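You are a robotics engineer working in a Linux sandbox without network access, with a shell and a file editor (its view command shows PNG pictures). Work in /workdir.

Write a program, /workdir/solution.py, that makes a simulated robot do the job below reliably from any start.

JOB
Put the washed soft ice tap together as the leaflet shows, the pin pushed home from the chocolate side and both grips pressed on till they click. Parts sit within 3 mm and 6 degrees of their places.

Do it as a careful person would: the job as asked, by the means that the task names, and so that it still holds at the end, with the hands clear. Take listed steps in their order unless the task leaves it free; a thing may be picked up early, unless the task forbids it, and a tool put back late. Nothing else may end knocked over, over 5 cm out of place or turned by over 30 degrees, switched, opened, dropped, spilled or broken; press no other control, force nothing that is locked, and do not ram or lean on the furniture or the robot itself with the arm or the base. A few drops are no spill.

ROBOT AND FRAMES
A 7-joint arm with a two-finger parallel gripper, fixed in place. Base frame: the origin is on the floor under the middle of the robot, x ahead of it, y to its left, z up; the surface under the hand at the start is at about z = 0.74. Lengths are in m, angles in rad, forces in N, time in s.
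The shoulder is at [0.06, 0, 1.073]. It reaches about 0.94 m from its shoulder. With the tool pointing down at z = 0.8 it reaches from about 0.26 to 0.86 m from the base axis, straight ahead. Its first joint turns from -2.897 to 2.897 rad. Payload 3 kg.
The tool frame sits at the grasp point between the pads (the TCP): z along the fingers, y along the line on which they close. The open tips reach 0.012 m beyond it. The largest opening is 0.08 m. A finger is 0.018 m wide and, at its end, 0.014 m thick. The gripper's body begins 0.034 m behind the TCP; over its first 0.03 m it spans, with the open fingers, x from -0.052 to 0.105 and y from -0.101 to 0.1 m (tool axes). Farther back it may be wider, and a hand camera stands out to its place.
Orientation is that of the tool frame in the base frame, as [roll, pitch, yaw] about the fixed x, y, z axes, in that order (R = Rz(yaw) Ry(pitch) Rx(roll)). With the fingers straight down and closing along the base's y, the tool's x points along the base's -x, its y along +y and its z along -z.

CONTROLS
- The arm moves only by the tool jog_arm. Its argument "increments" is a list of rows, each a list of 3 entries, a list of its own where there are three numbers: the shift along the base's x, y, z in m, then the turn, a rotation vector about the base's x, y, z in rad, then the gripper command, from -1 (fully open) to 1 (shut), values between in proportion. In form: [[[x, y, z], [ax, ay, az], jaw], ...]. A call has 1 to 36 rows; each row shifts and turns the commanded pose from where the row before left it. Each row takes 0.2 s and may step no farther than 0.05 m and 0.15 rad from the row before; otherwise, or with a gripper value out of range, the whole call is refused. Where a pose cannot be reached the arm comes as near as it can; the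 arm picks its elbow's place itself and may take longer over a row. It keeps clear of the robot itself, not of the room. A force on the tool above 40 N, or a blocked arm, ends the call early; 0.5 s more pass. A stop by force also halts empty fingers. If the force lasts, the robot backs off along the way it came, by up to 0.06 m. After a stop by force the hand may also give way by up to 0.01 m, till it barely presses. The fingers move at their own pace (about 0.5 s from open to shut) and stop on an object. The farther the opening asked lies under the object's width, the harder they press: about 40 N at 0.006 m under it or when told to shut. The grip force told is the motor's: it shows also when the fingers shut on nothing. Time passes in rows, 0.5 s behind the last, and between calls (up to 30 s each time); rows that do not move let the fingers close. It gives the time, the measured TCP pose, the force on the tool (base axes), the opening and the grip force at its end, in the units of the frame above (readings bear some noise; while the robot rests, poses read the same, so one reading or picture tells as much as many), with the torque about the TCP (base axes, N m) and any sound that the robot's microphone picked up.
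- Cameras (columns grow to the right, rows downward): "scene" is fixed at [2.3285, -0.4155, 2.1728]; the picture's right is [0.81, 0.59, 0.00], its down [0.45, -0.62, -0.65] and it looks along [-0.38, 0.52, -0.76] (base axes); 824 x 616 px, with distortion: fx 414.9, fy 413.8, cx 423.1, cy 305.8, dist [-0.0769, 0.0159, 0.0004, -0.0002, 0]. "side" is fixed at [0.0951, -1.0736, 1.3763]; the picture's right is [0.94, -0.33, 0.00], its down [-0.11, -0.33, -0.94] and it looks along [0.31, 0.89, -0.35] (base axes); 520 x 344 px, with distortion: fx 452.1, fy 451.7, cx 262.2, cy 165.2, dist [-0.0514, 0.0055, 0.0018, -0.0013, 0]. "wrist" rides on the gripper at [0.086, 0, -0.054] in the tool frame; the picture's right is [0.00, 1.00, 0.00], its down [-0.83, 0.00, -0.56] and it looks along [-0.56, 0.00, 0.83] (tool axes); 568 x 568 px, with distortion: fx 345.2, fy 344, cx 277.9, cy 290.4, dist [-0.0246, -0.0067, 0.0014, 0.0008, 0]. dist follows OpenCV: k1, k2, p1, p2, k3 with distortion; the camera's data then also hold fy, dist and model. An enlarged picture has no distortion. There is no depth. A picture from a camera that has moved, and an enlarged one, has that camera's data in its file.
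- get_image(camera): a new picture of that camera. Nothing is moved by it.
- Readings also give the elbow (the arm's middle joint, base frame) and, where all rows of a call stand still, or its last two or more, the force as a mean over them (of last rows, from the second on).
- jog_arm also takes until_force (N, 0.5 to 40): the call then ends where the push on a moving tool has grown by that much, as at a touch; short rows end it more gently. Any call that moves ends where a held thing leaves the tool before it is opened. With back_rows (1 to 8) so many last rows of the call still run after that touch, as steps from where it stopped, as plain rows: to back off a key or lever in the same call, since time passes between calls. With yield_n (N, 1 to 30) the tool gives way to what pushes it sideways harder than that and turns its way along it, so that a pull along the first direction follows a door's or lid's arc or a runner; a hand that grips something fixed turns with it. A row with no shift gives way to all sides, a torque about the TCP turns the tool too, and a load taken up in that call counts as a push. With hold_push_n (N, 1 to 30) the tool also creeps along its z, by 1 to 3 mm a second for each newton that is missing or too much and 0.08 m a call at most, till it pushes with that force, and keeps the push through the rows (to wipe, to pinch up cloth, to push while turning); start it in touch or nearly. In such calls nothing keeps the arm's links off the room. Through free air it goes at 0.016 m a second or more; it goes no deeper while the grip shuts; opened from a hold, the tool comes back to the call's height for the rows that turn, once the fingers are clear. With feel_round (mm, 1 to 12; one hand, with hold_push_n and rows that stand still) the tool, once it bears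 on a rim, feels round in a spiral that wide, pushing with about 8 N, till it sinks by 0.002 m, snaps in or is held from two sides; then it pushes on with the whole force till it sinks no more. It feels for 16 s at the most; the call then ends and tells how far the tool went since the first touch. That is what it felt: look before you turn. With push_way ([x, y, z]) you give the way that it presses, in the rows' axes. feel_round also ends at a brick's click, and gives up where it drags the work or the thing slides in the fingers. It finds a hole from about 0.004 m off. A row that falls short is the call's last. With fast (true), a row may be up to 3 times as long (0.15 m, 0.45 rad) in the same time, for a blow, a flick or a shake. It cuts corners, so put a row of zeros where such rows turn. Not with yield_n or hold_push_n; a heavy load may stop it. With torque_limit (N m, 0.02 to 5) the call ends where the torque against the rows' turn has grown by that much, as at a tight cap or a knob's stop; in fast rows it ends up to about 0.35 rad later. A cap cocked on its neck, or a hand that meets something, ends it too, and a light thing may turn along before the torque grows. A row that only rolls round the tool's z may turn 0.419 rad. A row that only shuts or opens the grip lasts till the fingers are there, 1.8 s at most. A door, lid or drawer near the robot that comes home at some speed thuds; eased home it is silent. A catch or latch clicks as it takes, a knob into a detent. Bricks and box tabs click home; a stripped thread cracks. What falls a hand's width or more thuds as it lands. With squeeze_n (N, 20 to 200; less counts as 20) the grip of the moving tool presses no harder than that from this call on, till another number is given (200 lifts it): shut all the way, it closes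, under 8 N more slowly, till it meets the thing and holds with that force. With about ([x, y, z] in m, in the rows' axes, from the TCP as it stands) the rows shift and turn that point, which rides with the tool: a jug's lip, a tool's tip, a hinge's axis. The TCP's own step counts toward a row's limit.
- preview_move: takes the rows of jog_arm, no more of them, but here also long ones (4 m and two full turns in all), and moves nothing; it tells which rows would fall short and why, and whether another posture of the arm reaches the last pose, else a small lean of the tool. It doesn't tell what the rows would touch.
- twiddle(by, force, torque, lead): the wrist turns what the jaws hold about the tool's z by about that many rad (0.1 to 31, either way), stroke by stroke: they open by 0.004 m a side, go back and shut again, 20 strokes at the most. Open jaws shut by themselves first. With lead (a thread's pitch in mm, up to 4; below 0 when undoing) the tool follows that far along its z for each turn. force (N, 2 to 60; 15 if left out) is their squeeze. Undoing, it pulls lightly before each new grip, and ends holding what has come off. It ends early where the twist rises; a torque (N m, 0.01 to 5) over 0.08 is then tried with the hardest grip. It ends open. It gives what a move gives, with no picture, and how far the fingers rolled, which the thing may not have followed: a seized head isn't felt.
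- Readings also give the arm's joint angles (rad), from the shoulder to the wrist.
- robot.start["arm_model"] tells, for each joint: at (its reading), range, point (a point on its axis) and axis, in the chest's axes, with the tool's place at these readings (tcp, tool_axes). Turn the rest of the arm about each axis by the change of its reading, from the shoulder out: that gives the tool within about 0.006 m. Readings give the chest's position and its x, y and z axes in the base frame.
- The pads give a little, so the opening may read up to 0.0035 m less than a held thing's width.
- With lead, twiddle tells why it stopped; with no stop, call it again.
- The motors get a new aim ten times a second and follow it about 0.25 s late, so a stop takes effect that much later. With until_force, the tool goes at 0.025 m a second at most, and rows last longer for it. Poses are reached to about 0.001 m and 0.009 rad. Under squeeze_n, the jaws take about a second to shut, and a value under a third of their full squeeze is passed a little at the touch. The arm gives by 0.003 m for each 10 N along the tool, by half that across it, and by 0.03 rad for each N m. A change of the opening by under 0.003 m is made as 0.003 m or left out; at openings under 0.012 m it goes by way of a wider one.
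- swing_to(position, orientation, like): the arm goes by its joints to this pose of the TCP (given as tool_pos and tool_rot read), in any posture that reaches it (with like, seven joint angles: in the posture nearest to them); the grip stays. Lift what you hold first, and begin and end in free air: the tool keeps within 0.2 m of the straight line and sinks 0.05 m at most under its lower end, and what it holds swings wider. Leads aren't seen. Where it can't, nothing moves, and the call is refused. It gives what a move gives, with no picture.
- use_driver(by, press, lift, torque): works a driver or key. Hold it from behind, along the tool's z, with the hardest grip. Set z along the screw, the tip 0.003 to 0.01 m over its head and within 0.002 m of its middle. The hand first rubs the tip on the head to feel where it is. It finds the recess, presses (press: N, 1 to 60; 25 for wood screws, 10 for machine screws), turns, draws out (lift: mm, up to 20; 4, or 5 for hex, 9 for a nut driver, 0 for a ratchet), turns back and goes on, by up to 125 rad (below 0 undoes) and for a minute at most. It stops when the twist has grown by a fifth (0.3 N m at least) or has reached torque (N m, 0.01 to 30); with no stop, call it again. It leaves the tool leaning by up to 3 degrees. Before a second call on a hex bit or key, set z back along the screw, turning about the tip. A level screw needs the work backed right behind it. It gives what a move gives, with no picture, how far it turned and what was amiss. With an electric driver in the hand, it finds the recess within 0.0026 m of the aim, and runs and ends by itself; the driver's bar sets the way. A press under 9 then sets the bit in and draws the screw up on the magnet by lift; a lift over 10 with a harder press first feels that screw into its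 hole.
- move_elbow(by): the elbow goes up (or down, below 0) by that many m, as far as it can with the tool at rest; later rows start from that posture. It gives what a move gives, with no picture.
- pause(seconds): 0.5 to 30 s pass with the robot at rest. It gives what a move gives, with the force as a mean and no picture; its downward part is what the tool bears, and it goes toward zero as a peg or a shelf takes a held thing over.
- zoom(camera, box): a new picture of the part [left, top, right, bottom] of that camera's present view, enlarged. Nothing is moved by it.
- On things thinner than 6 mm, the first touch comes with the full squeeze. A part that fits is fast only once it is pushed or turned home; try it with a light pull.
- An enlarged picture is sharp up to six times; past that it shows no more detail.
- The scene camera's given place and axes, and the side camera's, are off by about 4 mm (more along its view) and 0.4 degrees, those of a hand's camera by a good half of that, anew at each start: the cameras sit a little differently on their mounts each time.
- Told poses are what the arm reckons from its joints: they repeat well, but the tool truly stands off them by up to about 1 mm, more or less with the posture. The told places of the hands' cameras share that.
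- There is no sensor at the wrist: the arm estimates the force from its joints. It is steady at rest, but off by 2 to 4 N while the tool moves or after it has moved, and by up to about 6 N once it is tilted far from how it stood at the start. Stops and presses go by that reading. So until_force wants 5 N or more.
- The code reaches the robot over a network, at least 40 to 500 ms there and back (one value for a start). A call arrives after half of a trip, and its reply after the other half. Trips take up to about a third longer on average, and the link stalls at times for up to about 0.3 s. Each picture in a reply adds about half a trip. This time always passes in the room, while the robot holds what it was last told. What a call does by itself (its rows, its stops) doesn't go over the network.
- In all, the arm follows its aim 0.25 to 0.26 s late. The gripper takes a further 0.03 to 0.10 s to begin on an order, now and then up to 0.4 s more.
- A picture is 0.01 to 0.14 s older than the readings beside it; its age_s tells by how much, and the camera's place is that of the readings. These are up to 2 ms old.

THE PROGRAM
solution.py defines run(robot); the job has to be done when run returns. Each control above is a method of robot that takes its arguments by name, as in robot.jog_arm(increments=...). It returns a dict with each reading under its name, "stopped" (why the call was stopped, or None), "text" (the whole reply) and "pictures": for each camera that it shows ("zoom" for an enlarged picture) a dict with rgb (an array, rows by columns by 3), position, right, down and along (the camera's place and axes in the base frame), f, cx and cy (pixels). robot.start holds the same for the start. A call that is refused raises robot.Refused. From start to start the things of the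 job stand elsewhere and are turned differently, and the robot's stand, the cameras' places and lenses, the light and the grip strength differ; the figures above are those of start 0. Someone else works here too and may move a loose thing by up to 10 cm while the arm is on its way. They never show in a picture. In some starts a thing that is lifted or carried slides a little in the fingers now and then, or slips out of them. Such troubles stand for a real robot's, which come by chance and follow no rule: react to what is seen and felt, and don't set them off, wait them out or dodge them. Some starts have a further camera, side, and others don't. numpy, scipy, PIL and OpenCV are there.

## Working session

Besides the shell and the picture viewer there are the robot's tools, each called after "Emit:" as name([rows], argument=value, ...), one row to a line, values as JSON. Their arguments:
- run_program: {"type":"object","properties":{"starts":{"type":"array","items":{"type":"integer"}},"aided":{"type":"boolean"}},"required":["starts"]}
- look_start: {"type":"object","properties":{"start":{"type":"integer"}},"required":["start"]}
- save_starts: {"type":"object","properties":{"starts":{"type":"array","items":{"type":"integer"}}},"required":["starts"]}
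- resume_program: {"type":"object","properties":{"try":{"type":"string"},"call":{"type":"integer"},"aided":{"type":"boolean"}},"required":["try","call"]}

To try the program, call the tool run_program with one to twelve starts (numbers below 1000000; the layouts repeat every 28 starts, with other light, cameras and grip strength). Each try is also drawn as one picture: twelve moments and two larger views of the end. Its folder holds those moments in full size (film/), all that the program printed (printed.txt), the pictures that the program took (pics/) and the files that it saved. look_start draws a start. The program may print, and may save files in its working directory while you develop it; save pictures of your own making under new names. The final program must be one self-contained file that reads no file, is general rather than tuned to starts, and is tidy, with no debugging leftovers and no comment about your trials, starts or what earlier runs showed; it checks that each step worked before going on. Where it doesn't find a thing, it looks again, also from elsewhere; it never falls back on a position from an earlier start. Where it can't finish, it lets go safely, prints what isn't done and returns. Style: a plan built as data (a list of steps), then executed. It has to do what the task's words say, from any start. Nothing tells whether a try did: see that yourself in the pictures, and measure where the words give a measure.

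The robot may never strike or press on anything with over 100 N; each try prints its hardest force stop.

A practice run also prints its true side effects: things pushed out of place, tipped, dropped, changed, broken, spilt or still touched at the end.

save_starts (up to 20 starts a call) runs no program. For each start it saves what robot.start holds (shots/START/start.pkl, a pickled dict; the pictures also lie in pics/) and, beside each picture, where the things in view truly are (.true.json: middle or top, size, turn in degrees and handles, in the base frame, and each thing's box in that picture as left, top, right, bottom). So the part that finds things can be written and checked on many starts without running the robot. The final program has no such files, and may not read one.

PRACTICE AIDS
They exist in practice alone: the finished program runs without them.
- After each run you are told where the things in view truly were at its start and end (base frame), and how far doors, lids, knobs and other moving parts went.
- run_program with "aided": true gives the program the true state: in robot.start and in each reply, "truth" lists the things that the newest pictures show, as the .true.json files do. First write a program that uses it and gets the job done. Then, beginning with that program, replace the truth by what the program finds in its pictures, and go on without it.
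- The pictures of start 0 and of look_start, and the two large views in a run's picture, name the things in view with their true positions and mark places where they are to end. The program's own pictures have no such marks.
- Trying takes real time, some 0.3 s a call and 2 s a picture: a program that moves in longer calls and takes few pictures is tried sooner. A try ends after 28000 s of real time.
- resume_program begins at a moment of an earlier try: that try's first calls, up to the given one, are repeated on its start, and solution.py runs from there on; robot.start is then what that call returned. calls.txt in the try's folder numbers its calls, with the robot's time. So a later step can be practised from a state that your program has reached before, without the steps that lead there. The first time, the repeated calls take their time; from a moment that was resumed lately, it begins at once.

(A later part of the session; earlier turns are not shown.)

```bash
cd /workdir; cat src/j_work.py
```

```text
# ---------------------------------------------------------------- doing the steps


@dataclass(frozen=True, eq=False)
class Goal:
    """Poses to bring a part to by a straight run, at a price: in its seat, so far short of home, or on the table."""
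    ends: np.ndarray
    run: np.ndarray
    price: float
    short: float = None


LEVER_LAYS = (([np.eye(4)], 3), ([spin(Y, 10), spin(Y, -10)], 3.5), ([spin(Y, 92), spin(Y, -92), spin(X, 94)], 6))
LAYS = {  # attitudes in which a part may be set down, with their price
    VALVE: (([spin(X, 90)], 3),),
    VANILLA: LEVER_LAYS,
    CHOCOLATE: LEVER_LAYS,
    PIN: (([spin(X, 92)], 3),),
    GRIP: (([np.eye(4)], 3), ([spin(X, 88)], 3.5), ([spin(X, 103)], 4), ([spin(X, 180)], 7))}
OVERRUN = 5 * MM  # a part that goes so far past home has missed its seat
SLIDES = [shift((x * MM, 0, z * MM)) @ spin(Y, pitch) for pitch in (0, -8, 8, -18, 18, -32, 32)
          for x, z in ((0, 0), (0, 5), (5, 0), (-5, 0), (0, -5), (0, 10), (7, 7), (-7, 7), (0, 18))]
ASIDES = np.array([(0, 0), (1, 0), (-1, 0), (0, 1), (0, -1), (2, 0), (-2, 0), (0, 2), (0, -2)])


def is_square(kind, tool):
    """Whether this hold is true enough for the seat: a lever's flanks have to lie on the pads."""
    return kind.turned or float(abs(tool[0, 1])) > 0.9


def seat_goals(step, block):
    """The goals in a step's seat, for this pose of the block."""
    home, way = block @ step.home, block[:3, :3] @ step.way
    return [Goal(spun(step.kind, shift(step.clearance * Z - short * way) @ home), (step.lead - short) * way,
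                 (short > 0) + short / 0.06, short) for short in step.rests]


class Fitter:
    """Carries out the steps of the plan, by what it sees and feels."""

    def __init__(self, robot):
        self.arm = Arm(robot)
        self.scene, self.kinematics = Scene(self.arm), self.arm.kinematics
        self.stale, self.neared, self.balked, self.block_place = True, False, False, None
        self.spoilt, self.fetched, self.pressed, self.handled = set(), [], set(), set()

    def carry_out(self, step):
        self.spoilt, self.fetched, troubles = set(), [], 0
        for _ in range(30):
            try:
                if self.advance(step):
                    return
            except (Trouble, ValueError, IndexError) as trouble:
                print(f"{step.words}: {trouble}")
                self.recover()
                troubles += 1
                if troubles > 6:
                    break
        raise Trouble("it wouldn't work")

    def advance(self, step):
        """Do the next thing that the step calls for; tell whether it is done."""
        if self.stale:
            self.take_stock()
        elif isinstance(step, Nearing):
            return self.neared or self.draw_near(step)
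        elif self.scene.held:
            self.put(step)
        elif self.block_place is not None and self.fetched:
            self.put_block_back()
        elif step not in self.scene.seated:
            self.pick(step)
        elif self.is_home(step) and (step in self.pressed or not step.clicks):
            return True
        else:
            self.push(step)
        return False

    def take_stock(self):
        """Find out where everything is; a part that has left the fingers may be in a seat."""
        scene = self.scene
        scene.take_stock()
        for step in FITTINGS:
            if step.kind in self.handled and step.kind in scene.missing() and step not in scene.seated:
                scene.note_seated(step, self.seat(step)[0])
                with suppress(Trouble):
                    self.is_home(step)
        scene.search_farther()
        self.stale = False

    def recover(self):
        """Note what the fingers still hold, and get the hand up and away."""
        if self.arm.empty:
            self.scene.held = None
        self.stale = True
        with suppress(Trouble):
            self.rise()

    def rise(self):
        arm, scene = self.arm, self.scene
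        if scene.the(BLOCK) and arm.tool[2, 3] < scene.table + 0.25:
            scene.wary = False
            scene.look_over(scene.bearing(arm.tool[:3, 3]))

    def awkwardness(self, block):
        """The price of bringing levers and pin home, each in one go, with the block at this pose."""
        things, total = placed([Thing(BLOCK, block), *self.scene.loose(LEAFLET)]), 0
        for step in FITTINGS:
            if step.kind in (*LEVERS, PIN):
                obstacles, goal, limit = Obstacles(self.scene.table, things), seat_goals(step, block)[0], 8
                for grasp in grasps(step.kind):
                    if grasp.cost < limit - 0.3 and is_square(step.kind, grasp.tool):
                        reach = reach_to_put(self.kinematics, obstacles, goal.ends, goal.run, grasp, limit - grasp.cost)
                        limit = grasp.cost + reach.cost if reach else limit
                total += limit
            things.append((step.kind.shape, block @ step.home))
        return total

    def leeway(self, target):
        """How near the block would come to other things as it slides to this pose."""
        block = self.scene.the(BLOCK)
        cloud = self.scene.obstacles(*self.scene.tap).cloud
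        return min(BLOCK.shape.distance(apply(inverse(at), cloud)).min() for at in between(block.at, target, 6))

    def handier_place(self, step):
        """A pose for the block that makes the work much easier and crowds nothing, or None."""
        scene, block = self.scene, self.scene.the(BLOCK)
        best, limit = None, self.awkwardness(block.at) - 3
        for side, share in itertools.product((0, -0.6, 0.6), (0, -1, 1, -0.5, 0.5)):
            way = -step.distance * heading(scene.bearing(block.middle) + side)
            target = nudge(block.at, np.r_[way, share * np.radians(step.degrees) * Z])
            price = 0.2 * abs(share) + 0.25 * max(3 - self.leeway(target) / MM, 0)
            price += self.awkwardness(target) if price < limit else 0
            if price < limit:
                best, limit = target, price
        return best

    def slide_block(self, target):
        """Take hold of the block and slide it to this pose; tell whether the hand could get at it."""
        arm, scene, block = self.arm, self.scene, self.scene.the(BLOCK)
        for width, holds in BLOCK_HOLDS:
            tools, ends, opening = block.at @ holds, target @ holds, width + 6 * MM
            usable = scene.obstacles(*scene.tap).hand_gaps(ends, opening) > 2 * MM
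            usable &= self.kinematics.postures(ends)[1] > 0.03
            stages = [(opening, backed(tools, share * STANDOFF), None) for share in (0, 1, 0.4)]
            reach = best_reach(self.kinematics, scene.obstacles(), stages,
                               prices=np.where(usable, 100 * holds[:, 2, 3], np.inf))
            if reach:
                break
        else:
            return False
        hold = inverse(block.at) @ reach.tool
        arm.jaws(opening)
        scene.travel(reach.entry, reach.joints)
        scene.check_block()
        if not self.close_on(block.at @ hold, width, 2.5 * MM):
            self.let_go(opening)
            raise Trouble("the fingers missed the block")
        arm.jog(target @ hold, 2 * MM)
        arm.jog(arm.tool)
        moved = arm.tool @ inverse(hold)
        scene.note(BLOCK, frame(Z, moved[:3, 1], np.r_[moved[:2, 3], scene.table]))
        self.let_go(opening)
        return True

    def draw_near(self, step):
        """If it is worth while, slide the block to a handier place."""
        target = self.handier_place(step)
        if target is not None and self.slide_block(target):
            self.neared = True
            self.scene.measure_block()
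        return True

    def make_way(self, part):
        """Slide the block aside for a while if that lets the hand get at this part; tell whether it does."""
        scene, place = self.scene, self.scene.the(BLOCK).at
        around = scene.obstacles(part, *scene.tap)
        takes = list(itertools.islice(((grasp, skew) for skew in SKEWS for grasp in grasps(part.kind)
                                       if reach_to_take(self.kinematics, around, part, grasp, np.inf, skew=skew)), 30))
        for distance, side in itertools.product((0.07, 0.1, 0.14, 0.18), (0, -0.4, 0.4, -0.8, 0.8)):
            move = shift(-distance * heading(scene.bearing(place[:3, 3]) + side))
            obstacles = Obstacles(scene.table, [*around.things, *((shape, move @ at) for shape, at in placed(scene.tap))])
            if (np.linalg.norm((move @ place)[:2, 3]) > 0.52 and self.leeway(move @ place) > -2 * MM
                    and any(reach_to_take(self.kinematics, obstacles, part, grasp, grasp.cost + 4, skew=skew)
                            for grasp, skew in takes) and self.slide_block(move @ place)):
                self.block_place = place if self.block_place is None else self.block_place
                self.fetched, self.stale = [], True
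                return True
        return False

    def put_block_back(self):
        if not self.slide_block(self.block_place):
            raise Trouble("the tap block can't be put back")
        self.block_place, self.stale = None, True

    def seat(self, step):
        """The part's pose at home and its way there, in the base frame."""
        block = self.scene.the(BLOCK).at
        return block @ step.home, block[:3, :3] @ step.way

    def table_goals(self, step, part=None):
        """The ways to set a part down at a free place, but for the one in which it lies there already."""
        scene, shape = self.scene, step.kind.shape
        place, home = scene.free_place(part), self.seat(step)[0]
        fitted = pose(turn((scene.bearing(place) - scene.bearing(home[:3, 3])) * Z) @ home[:3, :3])
        for faces, price in LAYS[step.kind]:
            if part and part in self.fetched and min(angle(face[2, :3], part.at[2, :3]) for face in faces) < 0.3:
                continue
            ends = []
            for face, yaw in itertools.product(faces, (0, -45, 45, -90, 90)):
                if abs(face[2, 2]) < 0.5 and step.kind is not PIN:
                    bearing = scene.bearing(place) + np.pi - np.arctan2(face[1, 2], face[0, 2])
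                else:
                    bearing = np.arctan2(*(fitted @ inverse(face))[[1, 0], 0])
                end = spin(Z, yaw + np.degrees(bearing)) @ face
                end[:3, 3] = place - apply(end, shape.middle) * (1, 1, 0) - apply(end, shape.corners)[:, 2].min() * Z
                if yaw == 0 or abs(face[2, 2]) < 0.99 or not step.kind.turned:
                    ends.append(spun(step.kind, end))
            yield Goal(np.vstack(ends), -30 * MM * Z, price)

    def goals(self, step, sure, part=None):
        """Where a part may be brought: to the table, or to its seat if the hold is sure and the block in its place."""
        seats = seat_goals(step, self.scene.the(BLOCK).at) if sure and self.block_place is None else []
        return [*seats, *self.table_goals(step, part)]

    def last_goal(self):
        """The way to set the held part down just as it is held, with the fingers pointing down."""
        hold = self.scene.held
        length = max(apply(hold.at, hold.kind.shape.corners)[:, 2].max(), TIP + 3 * MM)
        return Goal(shift(self.scene.free_place() + length * Z) @ SPINS @ spin(X, 180) @ hold.at, -30 * MM * Z, 20)

    def pick(self, step):
        """Take up a part that lies on the block, or else the one that is easiest to bring toward the seat."""
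        scene, best, limit = self.scene, None, np.inf
        parts = [part for part in scene.loose(step.kind) if scene.on_block(part.middle)] or scene.loose(step.kind)
        if not parts:
            raise Trouble(f"the {step.kind.name} is nowhere to be seen")
        for skew in SKEWS:
            for part in parts:
                obstacles = scene.obstacles(part)
                for goal in self.goals(step, skew == 0, part):
                    holds = [grasp for grasp in grasps(step.kind) if grasp not in self.spoilt
                             and (goal.short is None or is_square(step.kind, grasp.tool))]
                    price = goal.price + skew / 10
                    move = plan_move(self.kinematics, obstacles, part, holds, goal.ends, goal.run, limit - price, skew)
                    if move:
                        best, limit = (part, *move[:2]), price + sum(item.cost for item in move)
        if best is None:
            if not self.spoilt and any(self.make_way(part) for part in parts):
                return
            self.spoilt.clear()
            raise Trouble(f"the {step.kind.name} can't be taken where it lies")
        part, grasp, reach = best
        self.grasp(part, grasp, reach)
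        clear = backed(self.arm.aim, STANDOFF) if reach.drawn else shift(LIFT * Z) @ self.arm.aim
        if not self.arm.jog(clear, 4 * MM, until_force=15):
            raise Trouble(f"lifting the {step.kind.name} was {self.arm.stopped}")
        self.check_hold()

    def grasp(self, part, grasp, reach):
        """Make sure that the part is still there, and close the fingers on it."""
        arm, scene, shape = self.arm, self.scene, part.kind.shape
        self.spoilt.add(grasp)
        self.handled.add(part.kind)
        arm.jaws(reach.opening)
        scene.travel(reach.entry, reach.joints)
        view = scene.view(part.middle, shape.radius + 5 * MM)
        at, quality = best_fit([view], shape, [part.at], (3, 2, 1.2, 0.7, 0.4), spring((1.5, 1.5, 0.5), (1, 1, 2)),
                               blockers=scene.others(part))
        if quality < 0.45:
            scene.forget(part)
            raise Trouble(f"the {part.kind.name} is no longer where it was")
        tool = at @ inverse(part.at) @ reach.tool
        scene.forget(part)
        if not self.close_on(tool, grasp.width, (8 if reach.askew else 2.5) * MM):
            self.let_go(reach.opening)
            raise Trouble(f"the fingers missed the {part.kind.name}")
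        error = (inverse(arm.tool) @ tool)[:3, 3] * (1, 0, 1)
        scene.held = Hold(part.kind, shift(error) @ inverse(grasp.tool), arm.width,
                          is_square(part.kind, grasp.tool) and not reach.askew)
        self.spoilt.remove(grasp)

    def close_on(self, tool, width, excess):
        """Feel the way to a pose and shut the fingers; tell whether they hold a thing of about this width."""
        arm = self.arm
        if arm.jog(backed(tool, 30 * MM), 4 * MM, until_force=10):
            arm.jog(tool, 1.5 * MM, until_force=8)
        if np.linalg.norm(difference(tool, arm.tool)[:3]) > 3 * MM:
            return False
        arm.jaws(0)
        return -2.5 * MM < arm.width + MM - width < excess

    def ease(self, way):
        """Take the load off an arm that is being held back from its aim along this way."""
        lag = difference(self.arm.aim, self.arm.tool)[:3] @ way
        if lag > 1.5 * MM:
            self.arm.jog(shift((0.5 * MM - lag) * way) @ self.arm.aim)

    def let_go(self, opening):
        """Open the fingers and draw them back."""
        self.arm.jaws(opening)
        self.scene.held = None
        self.arm.jog(backed(self.arm.aim, RETREAT), 5 * MM)

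    def check_hold(self):
        """See how the part sits in the fingers, in which it may have slid."""
        arm, hold = self.arm, self.scene.held
        if arm.empty:
            raise Trouble(f"the {hold.kind.name} has slipped out of the fingers")
        shape, tool = hold.kind.shape, arm.tool
        view = self.scene.view(apply(tool @ hold.at, shape.middle), shape.radius + 10 * MM, of_load=True)
        droop = 0.7 + np.linalg.norm(apply(hold.at, shape.middle)) / (20 * MM)
        at, quality = best_fit([view], shape, [tool @ hold.at], (3, 2, 1.2, 0.7, 0.4),
                               spring((0.6, 0.3, 0.6), (0.3, droop, 0.3), tool[:3, :3]), tool[:3, 3])
        firm = abs(arm.width - hold.width) < MM
        roll = 0.3 if firm else 5
        slides = [tool @ slide @ hold.at for slide in SLIDES]
        slid, better = best_fit([view], shape, slides if quality < 0.7 else slides[:1], (4, 3, 2, 1.2, 0.7, 0.4),
                                spring((4, 0.3, 4), (roll, 8, roll), tool[:3, :3]), tool[:3, 3], enough=0.85)
        needed = 0.64 if len(self.fetched) < 3 else 0.4
        if better > max(quality + 0.18, 0.55):
            at, quality, needed = slid, better, needed + 0.18
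        hold.at = inverse(tool) @ at
        hold.sure &= firm and quality > needed

    def put(self, step):
        """Bring the held part to its seat or, where the hold doesn't allow that, set it down; stop if it slides."""
        scene, hold = self.scene, self.scene.held
        grasp, obstacles = Grasp(inverse(hold.at), hold.width + MM, 0), scene.obstacles()
        goals = [*self.goals(step, hold.sure), self.last_goal()]
        options = [(goal, reach_to_put(self.kinematics, obstacles, goal.ends, goal.run, grasp)) for goal in goals]
        for goal, reach in sorted((pair for pair in options if pair[1]), key=lambda pair: pair[0].price + pair[1].cost):
            route = scene.route(reach.entry, reach.joints)
            if route:
                scene.follow(route)
                if goal.short is not None:
                    scene.check_block()
                self.check_hold()
                if pose_distances(hold.kind.shape, inverse(grasp.tool)[None], hold.at, hold.kind.turned)[0] < 6 * MM:
                    if goal.short is None:
                        self.set_down(reach.tool @ inverse(grasp.tool), reach.opening)
                    elif hold.sure:
                        self.insert(step, goal.short, reach.opening)
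                return
        raise Trouble(f"the {hold.kind.name} can't be put anywhere as it is held")

    def set_down(self, end, opening):
        """Lower the held part till it meets the table, let go, and see how it has come to lie."""
        arm, scene, hold = self.arm, self.scene, self.scene.held
        tool = end @ inverse(hold.at)
        lowest = apply(tool, hand_corners(opening))[:, 2].min() - scene.table
        if arm.jog(shift(8 * MM * Z) @ tool, 3 * MM, until_force=8):
            arm.jog(shift(-min(lowest - MM, 6 * MM) * Z) @ tool, 0.7 * MM, until_force=6)
        if arm.tool[2, 3] - tool[2, 3] > 15 * MM:
            arm.jog(shift(30 * MM * Z) @ tool, 5 * MM)
            raise Trouble(f"the {hold.kind.name} met something above the table")
        self.ease(-Z)
        self.let_go(opening)
        part = scene.examine(hold.kind, apply(end, hold.kind.shape.middle))
        self.stale, self.balked = part is None or self.balked, False
        self.fetched.append(part)

    def insert(self, step, short, opening):
        """Bring the held part into its seat; where it catches, try a little to the side."""
        arm, scene, hold = self.arm, self.scene, self.scene.held
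        home, way = self.seat(step)
        home = hold.kind.nearest(home, arm.tool @ hold.at)
        across = scene.the(BLOCK).at[:3, 1 if step.kind is PIN else 0]
        before = shift(-(step.depth + 5 * MM) * way)
        self.pressed.discard(step)
        for aside in step.play * ASIDES @ [across, np.cross(across, way)]:
            end = shift(aside + step.clearance * Z) @ home @ inverse(hold.at)
            if not arm.jog(before @ end, 3 * MM, until_force=10):
                break
            end = shift(self.miss(way)) @ end
            if arm.jog(before @ end):
                left = self.press(step, end, short)
                entered = -OVERRUN < left < max(short + 4 * MM, 0.3 * step.depth)
                if (step in self.pressed if step.clicks else entered) or arm.empty:
                    return self.leave(step, opening)
            arm.jog(before @ end, 3 * MM)
            self.check_hold()
            if not hold.sure:
                break
        arm.jog(shift(-step.lead * way) @ end, 3 * MM)
        hold.sure, self.balked = False, True
        print(f"{step.words}: the {hold.kind.name} won't go in as it is held")

    def miss(self, way):
        """By how much the arm misses its aim across this way, at the held part's leading end."""
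        arm, hold = self.arm, self.scene.held
        corners = apply(hold.at, hold.kind.shape.corners)
        ahead = apply(arm.tool, corners) @ way
        lead = corners[ahead > ahead.max() - 1.5 * MM].mean(0)
        miss = apply(arm.aim, lead) - apply(arm.tool, lead)
        miss -= (miss @ way) * way
        return miss * ramp(np.linalg.norm(miss), 0.4 * MM, MM)

    def press(self, step, end, short=0.0):
        """Push the held part along its way till it stops, clicks or is far enough; tell how far it is from home."""
        arm, way = self.arm, self.seat(step)[1]
        for past in [step.over, 2.4 * step.over] if step.clicks else [-short or step.over]:
            arm.heard = ""
            free = arm.jog(shift(past * way) @ end, MM, until_force=step.force)
            self.ease(way)
            left = (end[:3, 3] - arm.tool[:3, 3]) @ way
            if step.clicks and ("snap" in arm.heard or (not free and not arm.empty and abs(left) < 2.5 * MM)):
                self.pressed.add(step)
            if step in self.pressed or not free or left < -1.5 * MM:
                break
        return left

    def leave(self, step, opening):
        """Let go of the held part in its seat."""
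        arm, scene = self.arm, self.scene
        if step.clearance:
            arm.jog(shift(-0.7 * step.clearance * Z) @ arm.aim)
        scene.note_seated(step, arm.tool @ scene.held.at)
        self.let_go(opening)

    def is_home(self, step):
        """See where the part is in its seat; tell whether that is home."""
        scene, part, shape = self.scene, self.scene.seated[step], step.kind.shape
        cloud = apply(part.at, shape.cloud)
        middle = np.median(cloud[BLOCK.shape.distance(apply(inverse(scene.the(BLOCK).at), cloud)) > 0], 0)
        views = []
        for _ in range(3):
            views.append(scene.look(middle, 80 * MM, 0.2, views, subject=[part]))
            scene.check_block(views[-1])
            home, way = self.seat(step)
            home = part.kind.nearest(home, part.at)
            short = np.clip((home[:3, 3] - part.at[:3, 3]) @ way, 0, None)
            starts = [shift(-back * way) @ home for back in (short, *np.arange(0, step.depth + 5 * MM, 5 * MM))]
            stiffness = spring(np.abs(step.way) * 4 + 0.7, (4 if step.kind in (*LEVERS, GRIP) else 1, 1, 1),
                               scene.the(BLOCK).at[:3, :3])
            at, quality = best_fit(views, shape, starts, (3, 2, 1.2, 0.7, 0.4), stiffness, blockers=scene.others(part),
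                                   enough=0.75)
            if quality > 0.55:
                part.at = at
                error = difference(part.kind.nearest(at, home), home)
                if np.linalg.norm(error[:3]) < 2.2 * MM and np.linalg.norm(error[3:]) < np.radians(4):
                    return True
                if len(views) > 1:
                    return False
        scene.forget(part)
        raise Trouble(f"the {part.kind.name} isn't in its seat")

    def push(self, step):
        """Take hold of a part that is in its seat, and bring it home, or as far toward it as that hold allows."""
        scene, part = self.scene, self.scene.seated[step]
        home, way = self.seat(step)
        home, obstacles = part.kind.nearest(home, part.at), scene.obstacles(part)
        best, limit = None, np.inf
        for short in step.rests:
            for grasp in grasps(part.kind):
                price = grasp.cost + 3 * (short > 0) + short / 0.03
                if grasp not in self.spoilt and (short == 0 or short + 10 * MM < (home - part.at)[:3, 3] @ way):
                    end = shift(-short * way) @ home
                    reach = reach_to_take(self.kinematics, obstacles, part, grasp, limit - price, end)
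                    if reach:
                        best, limit = (grasp, reach, short), price + reach.cost
        if best is None:
            raise Trouble(f"the {part.kind.name} can't be reached in its seat")
        grasp, reach, short = best
        self.grasp(part, grasp, reach)
        home = part.kind.nearest(home, self.arm.tool @ scene.held.at)
        self.press(step, shift(step.clearance * Z) @ home @ inverse(scene.held.at), short)
        self.leave(step, reach.opening)

    def finish(self):
        """Leave nothing in the fingers, the block in its place and the hand clear of the work."""
        arm, scene = self.arm, self.scene
        with suppress(Trouble):
            for _ in range(3):
                if scene.held:
                    scene.held.sure = False
                    self.put(next(step for step in FITTINGS if step.kind is scene.held.kind))
        if scene.held:
            arm.jog(shift((scene.table - arm.tool[2, 3]) * Z) @ arm.aim, 2 * MM, until_force=6)
            self.let_go(arm.width + 8 * MM)
        with suppress(Trouble):
            if self.block_place is not None:
                self.put_block_back()
        with suppress(Trouble):
            self.rise()


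def run(robot):
    fitter, done = Fitter(robot), []
    for step in PLAN:
        try:
            fitter.carry_out(step)
        except Trouble:
            print("Not done:", "; ".join(other.words for other in FITTINGS if other is step or other not in done))
            break
        done.append(step)
    fitter.finish()
```

```bash
cd /workdir; cat src/g_scene.py
```

```text
# ---------------------------------------------------------------- what stands where


def placed(things):
    return [(thing.kind.shape, thing.at) for thing in things]


def find_standing(views, kind, level, known, guesses):
    """The pose of a big thing that stands on the table, be it one of the guesses, and how well its edges agree."""
    shape, maps = kind.shape, [evidence(view, known) for view in views]
    places = [place for view, colours in zip(views, maps)
              for place, area, _ in blobs(view, colours[kind.colour], level + shape.middle[2] / 2, 12 * MM)[:3]
              if area > 0.12 * shape.mean_outline and 0.4 < np.linalg.norm(place[:2]) < 1.15]
    steps = 0.35 * shape.radius * np.array([-1, 0, 1])
    seeds = [shift((place[0] + x, place[1] + y, level)) @ spin(Z, yaw)
             for place, x, y, yaw in itertools.product(places, steps, steps, range(0, 360, 20))]
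    if kind is LEAFLET:
        seeds = [seed for seed in seeds if angle(seed[:3, 1], seed[:3, 3] * (1, 1, 0)) < 1.0]
    poses = []
    if seeds:
        poses, scores = colour_search(views, maps, shape, seeds, 4)
        poses = poses[scores > max(0.6 * scores[0], 0.08)]
    if kind.colour == BLUE and len(poses):
        poses = np.array([at @ spin(Z, yaw) for at in poses for yaw in range(0, 360, 90)])
        poses = poses[distinct(shape, poses, -np.arange(len(poses), dtype=float), 8)]
    poses = [at for at in [*poses, *guesses] if any(view.contains(view.project(at[:3, 3]), -60) for view in views)]
    return best_fit(views, shape, poses, (12, 9, 6, 4, 2.5), ON_THE_TABLE, blockers=known)


@dataclass(eq=False)
class Hold:
    """A part between the fingers: its pose in the tool's frame, the opening that it gave, and whether it sits true."""
    kind: Kind
    at: np.ndarray
    width: float
    sure: bool


class Scene:
    """What is known of the things on the table, and the moves that go by it."""

    def __init__(self, arm):
        self.arm, self.kinematics = arm, arm.kinematics
        self.things, self.seated, self.forgotten, self.overview, self.free_places = [], {}, [], [], []
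        self.table, self.correction = 0.74, np.eye(4)
        self.held, self.wary, self.rounds, self.surveys = None, True, 0, 0
        self.tint = USUAL_TINT

    def the(self, kind):
        return next((thing for thing in self.things if thing.kind is kind), None)

    @property
    def tap(self):
        """The block and what is seated in it."""
        return [self.the(BLOCK), *self.seated.values()]

    def others(self, *things):
        return placed(thing for thing in self.things if thing not in things)

    def loose(self, kind):
        return [thing for thing in self.things if thing.kind is kind and thing not in self.seated.values()]

    def on_block(self, place):
        return place[2] > self.table + (DECK - 8) * MM

    def missing(self):
        kinds = list(PARTS)
        for thing in [*self.things, self.held]:
            if thing and thing.kind in kinds:
                kinds.remove(thing.kind)
        return kinds

    def note(self, kind, at):
        """Note where a big thing stands; what is seated in the block goes with it."""
        thing = self.the(kind)
        if thing is None:
            self.things.append(Thing(kind, at))
            return
        if kind is BLOCK:
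            for part in self.seated.values():
                part.at = at @ inverse(thing.at) @ part.at
        thing.at = at

    def note_seated(self, step, at):
        self.seated[step] = Thing(step.kind, at)
        self.things.append(self.seated[step])

    def forget(self, thing):
        self.things.remove(thing)
        self.seated = {step: part for step, part in self.seated.items() if part is not thing}

    def obstacles(self, *but):
        """While a part's place is in doubt, the tallest part is taken to stand all over the table and the deck."""
        if not self.wary:
            return Obstacles(self.table, self.others(*but))
        block = self.the(BLOCK)
        return Obstacles(self.table + TALLEST * MM, self.others(*but) + ([(OVER_THE_DECK, block.at)] if block else []))

    @property
    def load(self):
        return None if self.held is None else apply(self.held.at, self.held.kind.shape.cloud[::6])

    def route(self, goal, joints):
        return find_route(self.kinematics, self.obstacles(), self.arm.joints, goal, joints, self.arm.width, self.load)

    def follow(self, route):
        for tool, posture in route:
            self.arm.swing(tool, posture)

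    def travel(self, goal, joints):
        """Swing to a pose on a route that is clear of everything known."""
        route = self.route(goal, joints)
        if route is None:
            raise Trouble("no clear way for the arm")
        self.follow(route)

    def view(self, middle=None, radius=0.0, of_load=False):
        """A picture from where the hand is, enlarged round a place if one is given."""
        rim = None if middle is None else middle + radius * np.vstack([np.eye(3), -np.eye(3)]) @ self.camera[:3, :3].T
        view = View(self.arm.picture(rim), self.tint)
        self.align([view])
        view.blockers = [(fingers_shape(round(self.arm.width, 3)), self.arm.tool)]
        if self.held and not of_load:
            view.blockers.append((self.held.kind.shape, self.arm.tool @ self.held.at))
        return view

    def align(self, views):
        """Give the views the camera's true pose, as well as it is known."""
        for view in views:
            view.pose = nudge(view.told, -self.arm.bias) @ self.correction

    @property
    def camera(self):
        return self.arm.tool @ self.arm.mount

    def aimed_at(self, target, distance, bearing, tilt):
        """The tool pose whose camera looks at the target along this bearing, so far off the vertical."""
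        along = heading(bearing) * np.sin(tilt) - Z * np.cos(tilt)
        down = heading(bearing) * np.cos(tilt) + Z * np.sin(tilt)
        return frame(along, down, target - distance * along) @ inverse(self.arm.mount)

    def look(self, target, radius, distance, earlier=(), along=None, subject=()):
        """Take a picture of a place from a free line of sight that differs from earlier ones, or lies along a way."""
        choices = list(itertools.product((1, 1.3), np.radians(np.arange(0, 360, 22.5)), np.radians((15, 30, 42, 54))))
        tools = np.array([self.aimed_at(target, far * distance, bearing, tilt) for far, bearing, tilt in choices])
        eyes = (tools @ self.arm.mount)[:, :3, 3]
        postures, margins = self.kinematics.postures(tools)
        merits = 2 * np.minimum(margins, 0.3) - 0.12 * np.abs(postures - self.arm.joints).sum(1)
        merits -= [2 * (far - 1) + abs(tilt - 0.6) for far, _, tilt in choices]
        if earlier:
            merits += 3 * np.min([np.minimum(angle(eyes - target, view.eye - target), 1.0) for view in earlier], 0)
        if along is not None:
            merits -= 3 * angle(target - eyes, along)
        obstacles, others = self.obstacles(), self.others(*subject)
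        usable = (margins > 0.08) & (tools[:, 2, 3] > self.table + 0.08)
        usable &= obstacles.hand_gaps(tools, self.arm.width, self.load) > 20 * MM
        usable &= obstacles.link_gaps(*self.kinematics.forward(postures)[1:]) > 15 * MM
        probes = target + 0.3 * radius * np.vstack([X, -X, Y, -Y, Z / 2, 0 * Z])
        for k in np.flatnonzero(usable):
            merits[k] -= sum(4 * shape.hides(at, eyes[k], probes).mean() for shape, at in others
                             if np.linalg.norm(at[:3, 3] - target) < shape.radius + distance)
        for k in sorted(np.flatnonzero(usable), key=lambda k: -merits[k])[:3]:
            with suppress(Trouble):
                self.travel(tools[k], postures[k])
                return self.view(target, radius)
        raise Trouble("no place to look from")

    def look_over(self, bearing):
        """A picture of the whole table at this bearing, from high up."""
        for reach, tilt in ((0.65, 17), (0.6, 20), (0.55, 25)):
            target = self.kinematics.shoulder * (1, 1, 0) + reach * heading(bearing) + self.table * Z
            tool = self.aimed_at(target, 0.48, bearing, np.radians(tilt))
            postures, margins = self.kinematics.postures([tool])
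            if margins[0] > 0.05:
                with suppress(Trouble):
                    self.travel(tool, postures[0])
                    self.overview.append(self.view())
                    return

    def bearing(self, place):
        way = np.asarray(place) - self.kinematics.shoulder
        return np.arctan2(way[..., 1], way[..., 0])

    def first_bearing(self):
        """Where the blue boards show in the first pictures; failing that, where the hand is."""
        places = []
        for picture in self.arm.robot.start["pictures"].values():
            view = View(picture)
            places += [place for place, area, _ in blobs(view, view.colours[BLUE] - 0.5, self.table, 20 * MM)
                       if 0.004 < area < 0.04 and 0.4 < np.linalg.norm(place[:2]) < 0.95]
        bearings = self.bearing(places or [self.arm.tool[:3, 3]])
        return (bearings.min() + bearings.max()) / 2

    def take_tint(self):
        """Note the table's hues, as the overview shows them round the blue boards."""
        hues = []
        for view in self.overview:
            warm, rich, light = view.hues
            boards = cv2.dilate(cv2.erode(view.colours[BLUE], np.ones((15, 15))), np.ones((121, 121))) > 0.9
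            hues.append(np.dstack([warm, rich])[boards & (warm + rich > 0.25) & (light > -0.15)])
        if sum(map(len, hues)) > 3000:
            self.tint = np.median(np.vstack(hues), 0) - (0.01, 0.02)
            for view in self.overview:
                view.tint = self.tint
                del view.colours

    def find_fixture(self, *kinds):
        """Place, by the overview, that one of these big things whose edges agree best; tell its kind, if any."""
        known = placed(thing for thing in self.things if thing.kind not in kinds)
        guesses = [thing.at for thing in self.things if thing.kind in kinds]
        found = [(*find_standing(self.overview, kind, self.table, known, guesses), kind) for kind in kinds]
        at, quality, kind = max(found, key=lambda result: result[1])
        if quality < 0.3:
            return None
        self.things = [thing for thing in self.things if thing.kind is kind or thing.kind not in kinds]
        self.note(kind, at)
        return kind

    def find_block(self):
        """Find the block and the leaflet, which are alike in colour; tell whether the block shows well."""
        for kind in (BLOCK, LEAFLET, BLOCK, LEAFLET):
            self.find_fixture(kind)
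        block = self.the(BLOCK)
        return block and agreement(self.overview, BLOCK.shape, block.at, 1.5, self.others(block)) > 0.42

    def survey(self):
        """Look the table over till the block is found, and then to both sides of it."""
        first = self.bearing(self.the(BLOCK).middle) if self.free_places else self.first_bearing()
        self.overview, self.wary = [], True
        self.surveys += 1
        if not self.held:
            self.arm.jaws(14 * MM)
        for offset in (0, 0.45, -0.45, 0.9, -0.9, 1.35, -1.35):
            self.look_over(first + offset + (0.1, 0, -0.1)[self.surveys % 3])
            self.take_tint()
            if self.find_block():
                break
        if not self.the(BLOCK):
            raise Trouble("the tap block is nowhere to be seen")
        middle = self.bearing(self.the(BLOCK).middle)
        for bearing in middle + np.array([0, 0.42, -0.42]):
            if np.abs(self.bearing([view.eye for view in self.overview]) - bearing).min() > 0.2:
                self.look_over(bearing)
        self.take_tint()
        self.find_block()

    def measure_block(self):
        """Look at the block from all round, which also shows how the camera truly sits on the hand."""
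        block, views = self.the(BLOCK), []
        for _ in range(5):
            views.append(self.look(apply(block.at, (0, 0, 0.085)), 0.085, 0.24, views, subject=[block]))
            views[-1].blockers += placed(self.seated.values())
        self.correction = np.eye(4)
        self.align(views)
        result = calibrate(views, BLOCK.shape, block.at)
        if result is None:
            raise Trouble("the tap block doesn't look as it should")
        self.note(BLOCK, result[0])
        self.correction = result[1]
        self.table = block.at[2, 3]
        self.align(self.overview)
        self.find_fixture(LEAFLET)
        self.find_fixture(VALVE_BOARD if self.find_fixture(LEVER_BOARD, VALVE_BOARD) is LEVER_BOARD else LEVER_BOARD)

    def check_block(self, view=None):
        """Correct the block's pose by this picture or a new one, if that shows enough of it."""
        block = self.the(BLOCK)
        view = view or self.view(apply(block.at, 85 * MM * Z), 90 * MM)
        points = BLOCK.shape.lines(block.at, view.eye, [*view.blockers, *self.others(block)])[0]
        if np.sum(view.contains(view.project(points), 10)) < 100:
            return
        starts = [block.at @ shift((x * MM, y * MM, 0)) @ spin(Z, yaw)
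                  for yaw in (0, -4, 4) for x, y in ((0, 0), (5, 0), (-5, 0), (0, 5), (0, -5))]
        at, quality = best_fit([view], BLOCK.shape, starts, (4, 3, 2, 1.2, 0.7, 0.4),
                               spring((2, 2, 0.4), (0.1, 0.1, 1)), blockers=self.others(block), enough=0.7)
        if quality < 0.55:
            raise Trouble("the tap block is no longer where it was")
        self.note(BLOCK, at)

    def examine(self, kind, place, guesses=()):
        """Look at a place, on the table or on top of the block, from two sides; note and return the part there."""
        floors, reach = (BLOCK_TOPS, 34 * MM) if self.on_block(place) else ([0], 22 * MM)
        places = np.vstack([grid(np.r_[place[:2], self.table + floor * MM], reach, 3 * MM) for floor in floors])
        views, place = [], places.mean(0) + 0.03 * Z
        known = placed(thing for thing in self.things if thing.kind.colour != BLUE)
        for needed in (0.45, 0.58):
            views.append(self.look(place, kind.shape.radius + reach + 8 * MM, 0.22, views))
            at, quality = recognise(views, kind, places, known, False, ())
            if quality < 0.75 and (quality > 0.3 or guesses):
                other, better = recognise(views, kind, places, known, True, guesses)
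                if better > quality + 0.1:
                    at, quality = other, better - 0.08
            if quality < needed:
                return None
            kind = lever_flavour(views, at, known) if kind in LEVERS else kind
            if quality - 0.5 * max(0.5 - colour_share(views, kind.shape, at, known), 0) < needed:
                return None
            guesses = [shift(far * MM * unit(place - views[0].eye)) @ at for far in (0, -4, 4, -8, 8, -12, 12)]
        part = Thing(kind, at)
        if kind not in self.missing() or self.taken(part.middle) or overlaps(kind.shape, at, known):
            return None
        self.things.append(part)
        return part

    def taken(self, place):
        """Whether a part that is already known fills this place."""
        return any(np.linalg.norm(thing.middle - place) < 14 * MM
                   or thing.kind.shape.distance(apply(inverse(thing.at), [place]))[0] < -4 * MM
                   for thing in self.things if thing.kind in PARTS)

    def look_about(self):
        """A new overview from nearer by: pictures of the table all round the block, each time from elsewhere."""
        middle, self.overview = self.the(BLOCK).at[:3, 3], []
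        self.rounds += 1
        radius = (0.14, 0.22, 0.32)[self.rounds % 3]
        for bearing in self.bearing(middle) + 0.4 * self.rounds + np.radians([0, 60, 120, 180, 240, 300]):
            with suppress(Trouble):
                self.overview.append(self.look(middle + radius * heading(bearing), 0.4, 0.38))

    def follow_up(self, leads):
        """Examine these places, given with a kind and guesses at the pose, while such a part is missing."""
        for kind, place, guesses in leads:
            if kind in self.missing() and not self.taken(place):
                with suppress(Trouble):
                    self.examine(kind, place, guesses)

    def find_parts(self):
        """Search for missing parts where the overview seems to show them."""
        places = grid(self.the(BLOCK).at[:3, 3], 0.55, 4 * MM)
        reach = np.linalg.norm((places - self.kinematics.shoulder)[:, :2], axis=1)
        known = placed(thing for thing in self.things if thing.kind.colour != BLUE)
        if self.missing():
            found = suggestions(self.overview, self.missing(), places[(reach > 0.25) & (reach < 0.97)], known)
            self.follow_up((kind, place, []) for _, kind, place in found)

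    def search_farther(self):
        """Search for parts that are still missing: on top of the block, and all round it from nearer by."""
        for sides in ((-1, 1), (0,)):
            tops = apply(self.the(BLOCK).at, MM * np.array([(side * BORE_X, 0, DECK) for side in sides]))
            self.follow_up((kind, top, []) for kind in dict.fromkeys(self.missing()) for top in tops)
            if self.missing():
                self.look_about()
                self.find_parts()
        self.wary = False

    def take_stock(self):
        """Find the big things anew, and the loose parts: first where they last lay."""
        self.forgotten += [part for kind in dict.fromkeys(PARTS) for part in self.loose(kind)]
        self.things = [thing for thing in self.things if thing not in self.forgotten]
        self.survey()
        self.measure_block()
        self.free_places = self.find_free_places()
        self.follow_up((part.kind, part.middle, [part.at]) for part in self.forgotten)
        self.forgotten = []
        self.find_parts()

    def find_free_places(self):
        """Places near the robot, rated by the bare table that the overview shows round them."""
        places, foot = [], self.kinematics.shoulder * (1, 1, 0) + self.table * Z
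        for reach, offset in itertools.product((0.41, 0.45, 0.49, 0.53), np.linspace(-0.8, 0.8, 11)):
            outward, shares = heading(self.bearing(self.the(BLOCK).middle) + offset), [0]
            patch = grid(foot + (reach - 0.035) * outward, 0.1, 0.01)
            for view in self.overview:
                pixels = view.project(patch)
                shares.append(np.mean(sample(view.colours[WOOD], pixels[None])[0] * view.contains(pixels)))
            places.append((foot + reach * outward, 2.5 * max(shares) - 0.3 * abs(offset) - abs(reach - 0.47)))
        return places

    def free_place(self, *but):
        """The best place to set a part down."""
        tree = self.obstacles(*but).tree
        return max(self.free_places, key=lambda row: row[1] + 10 * min(tree.query(row[0])[0], 0.14))[0]
```

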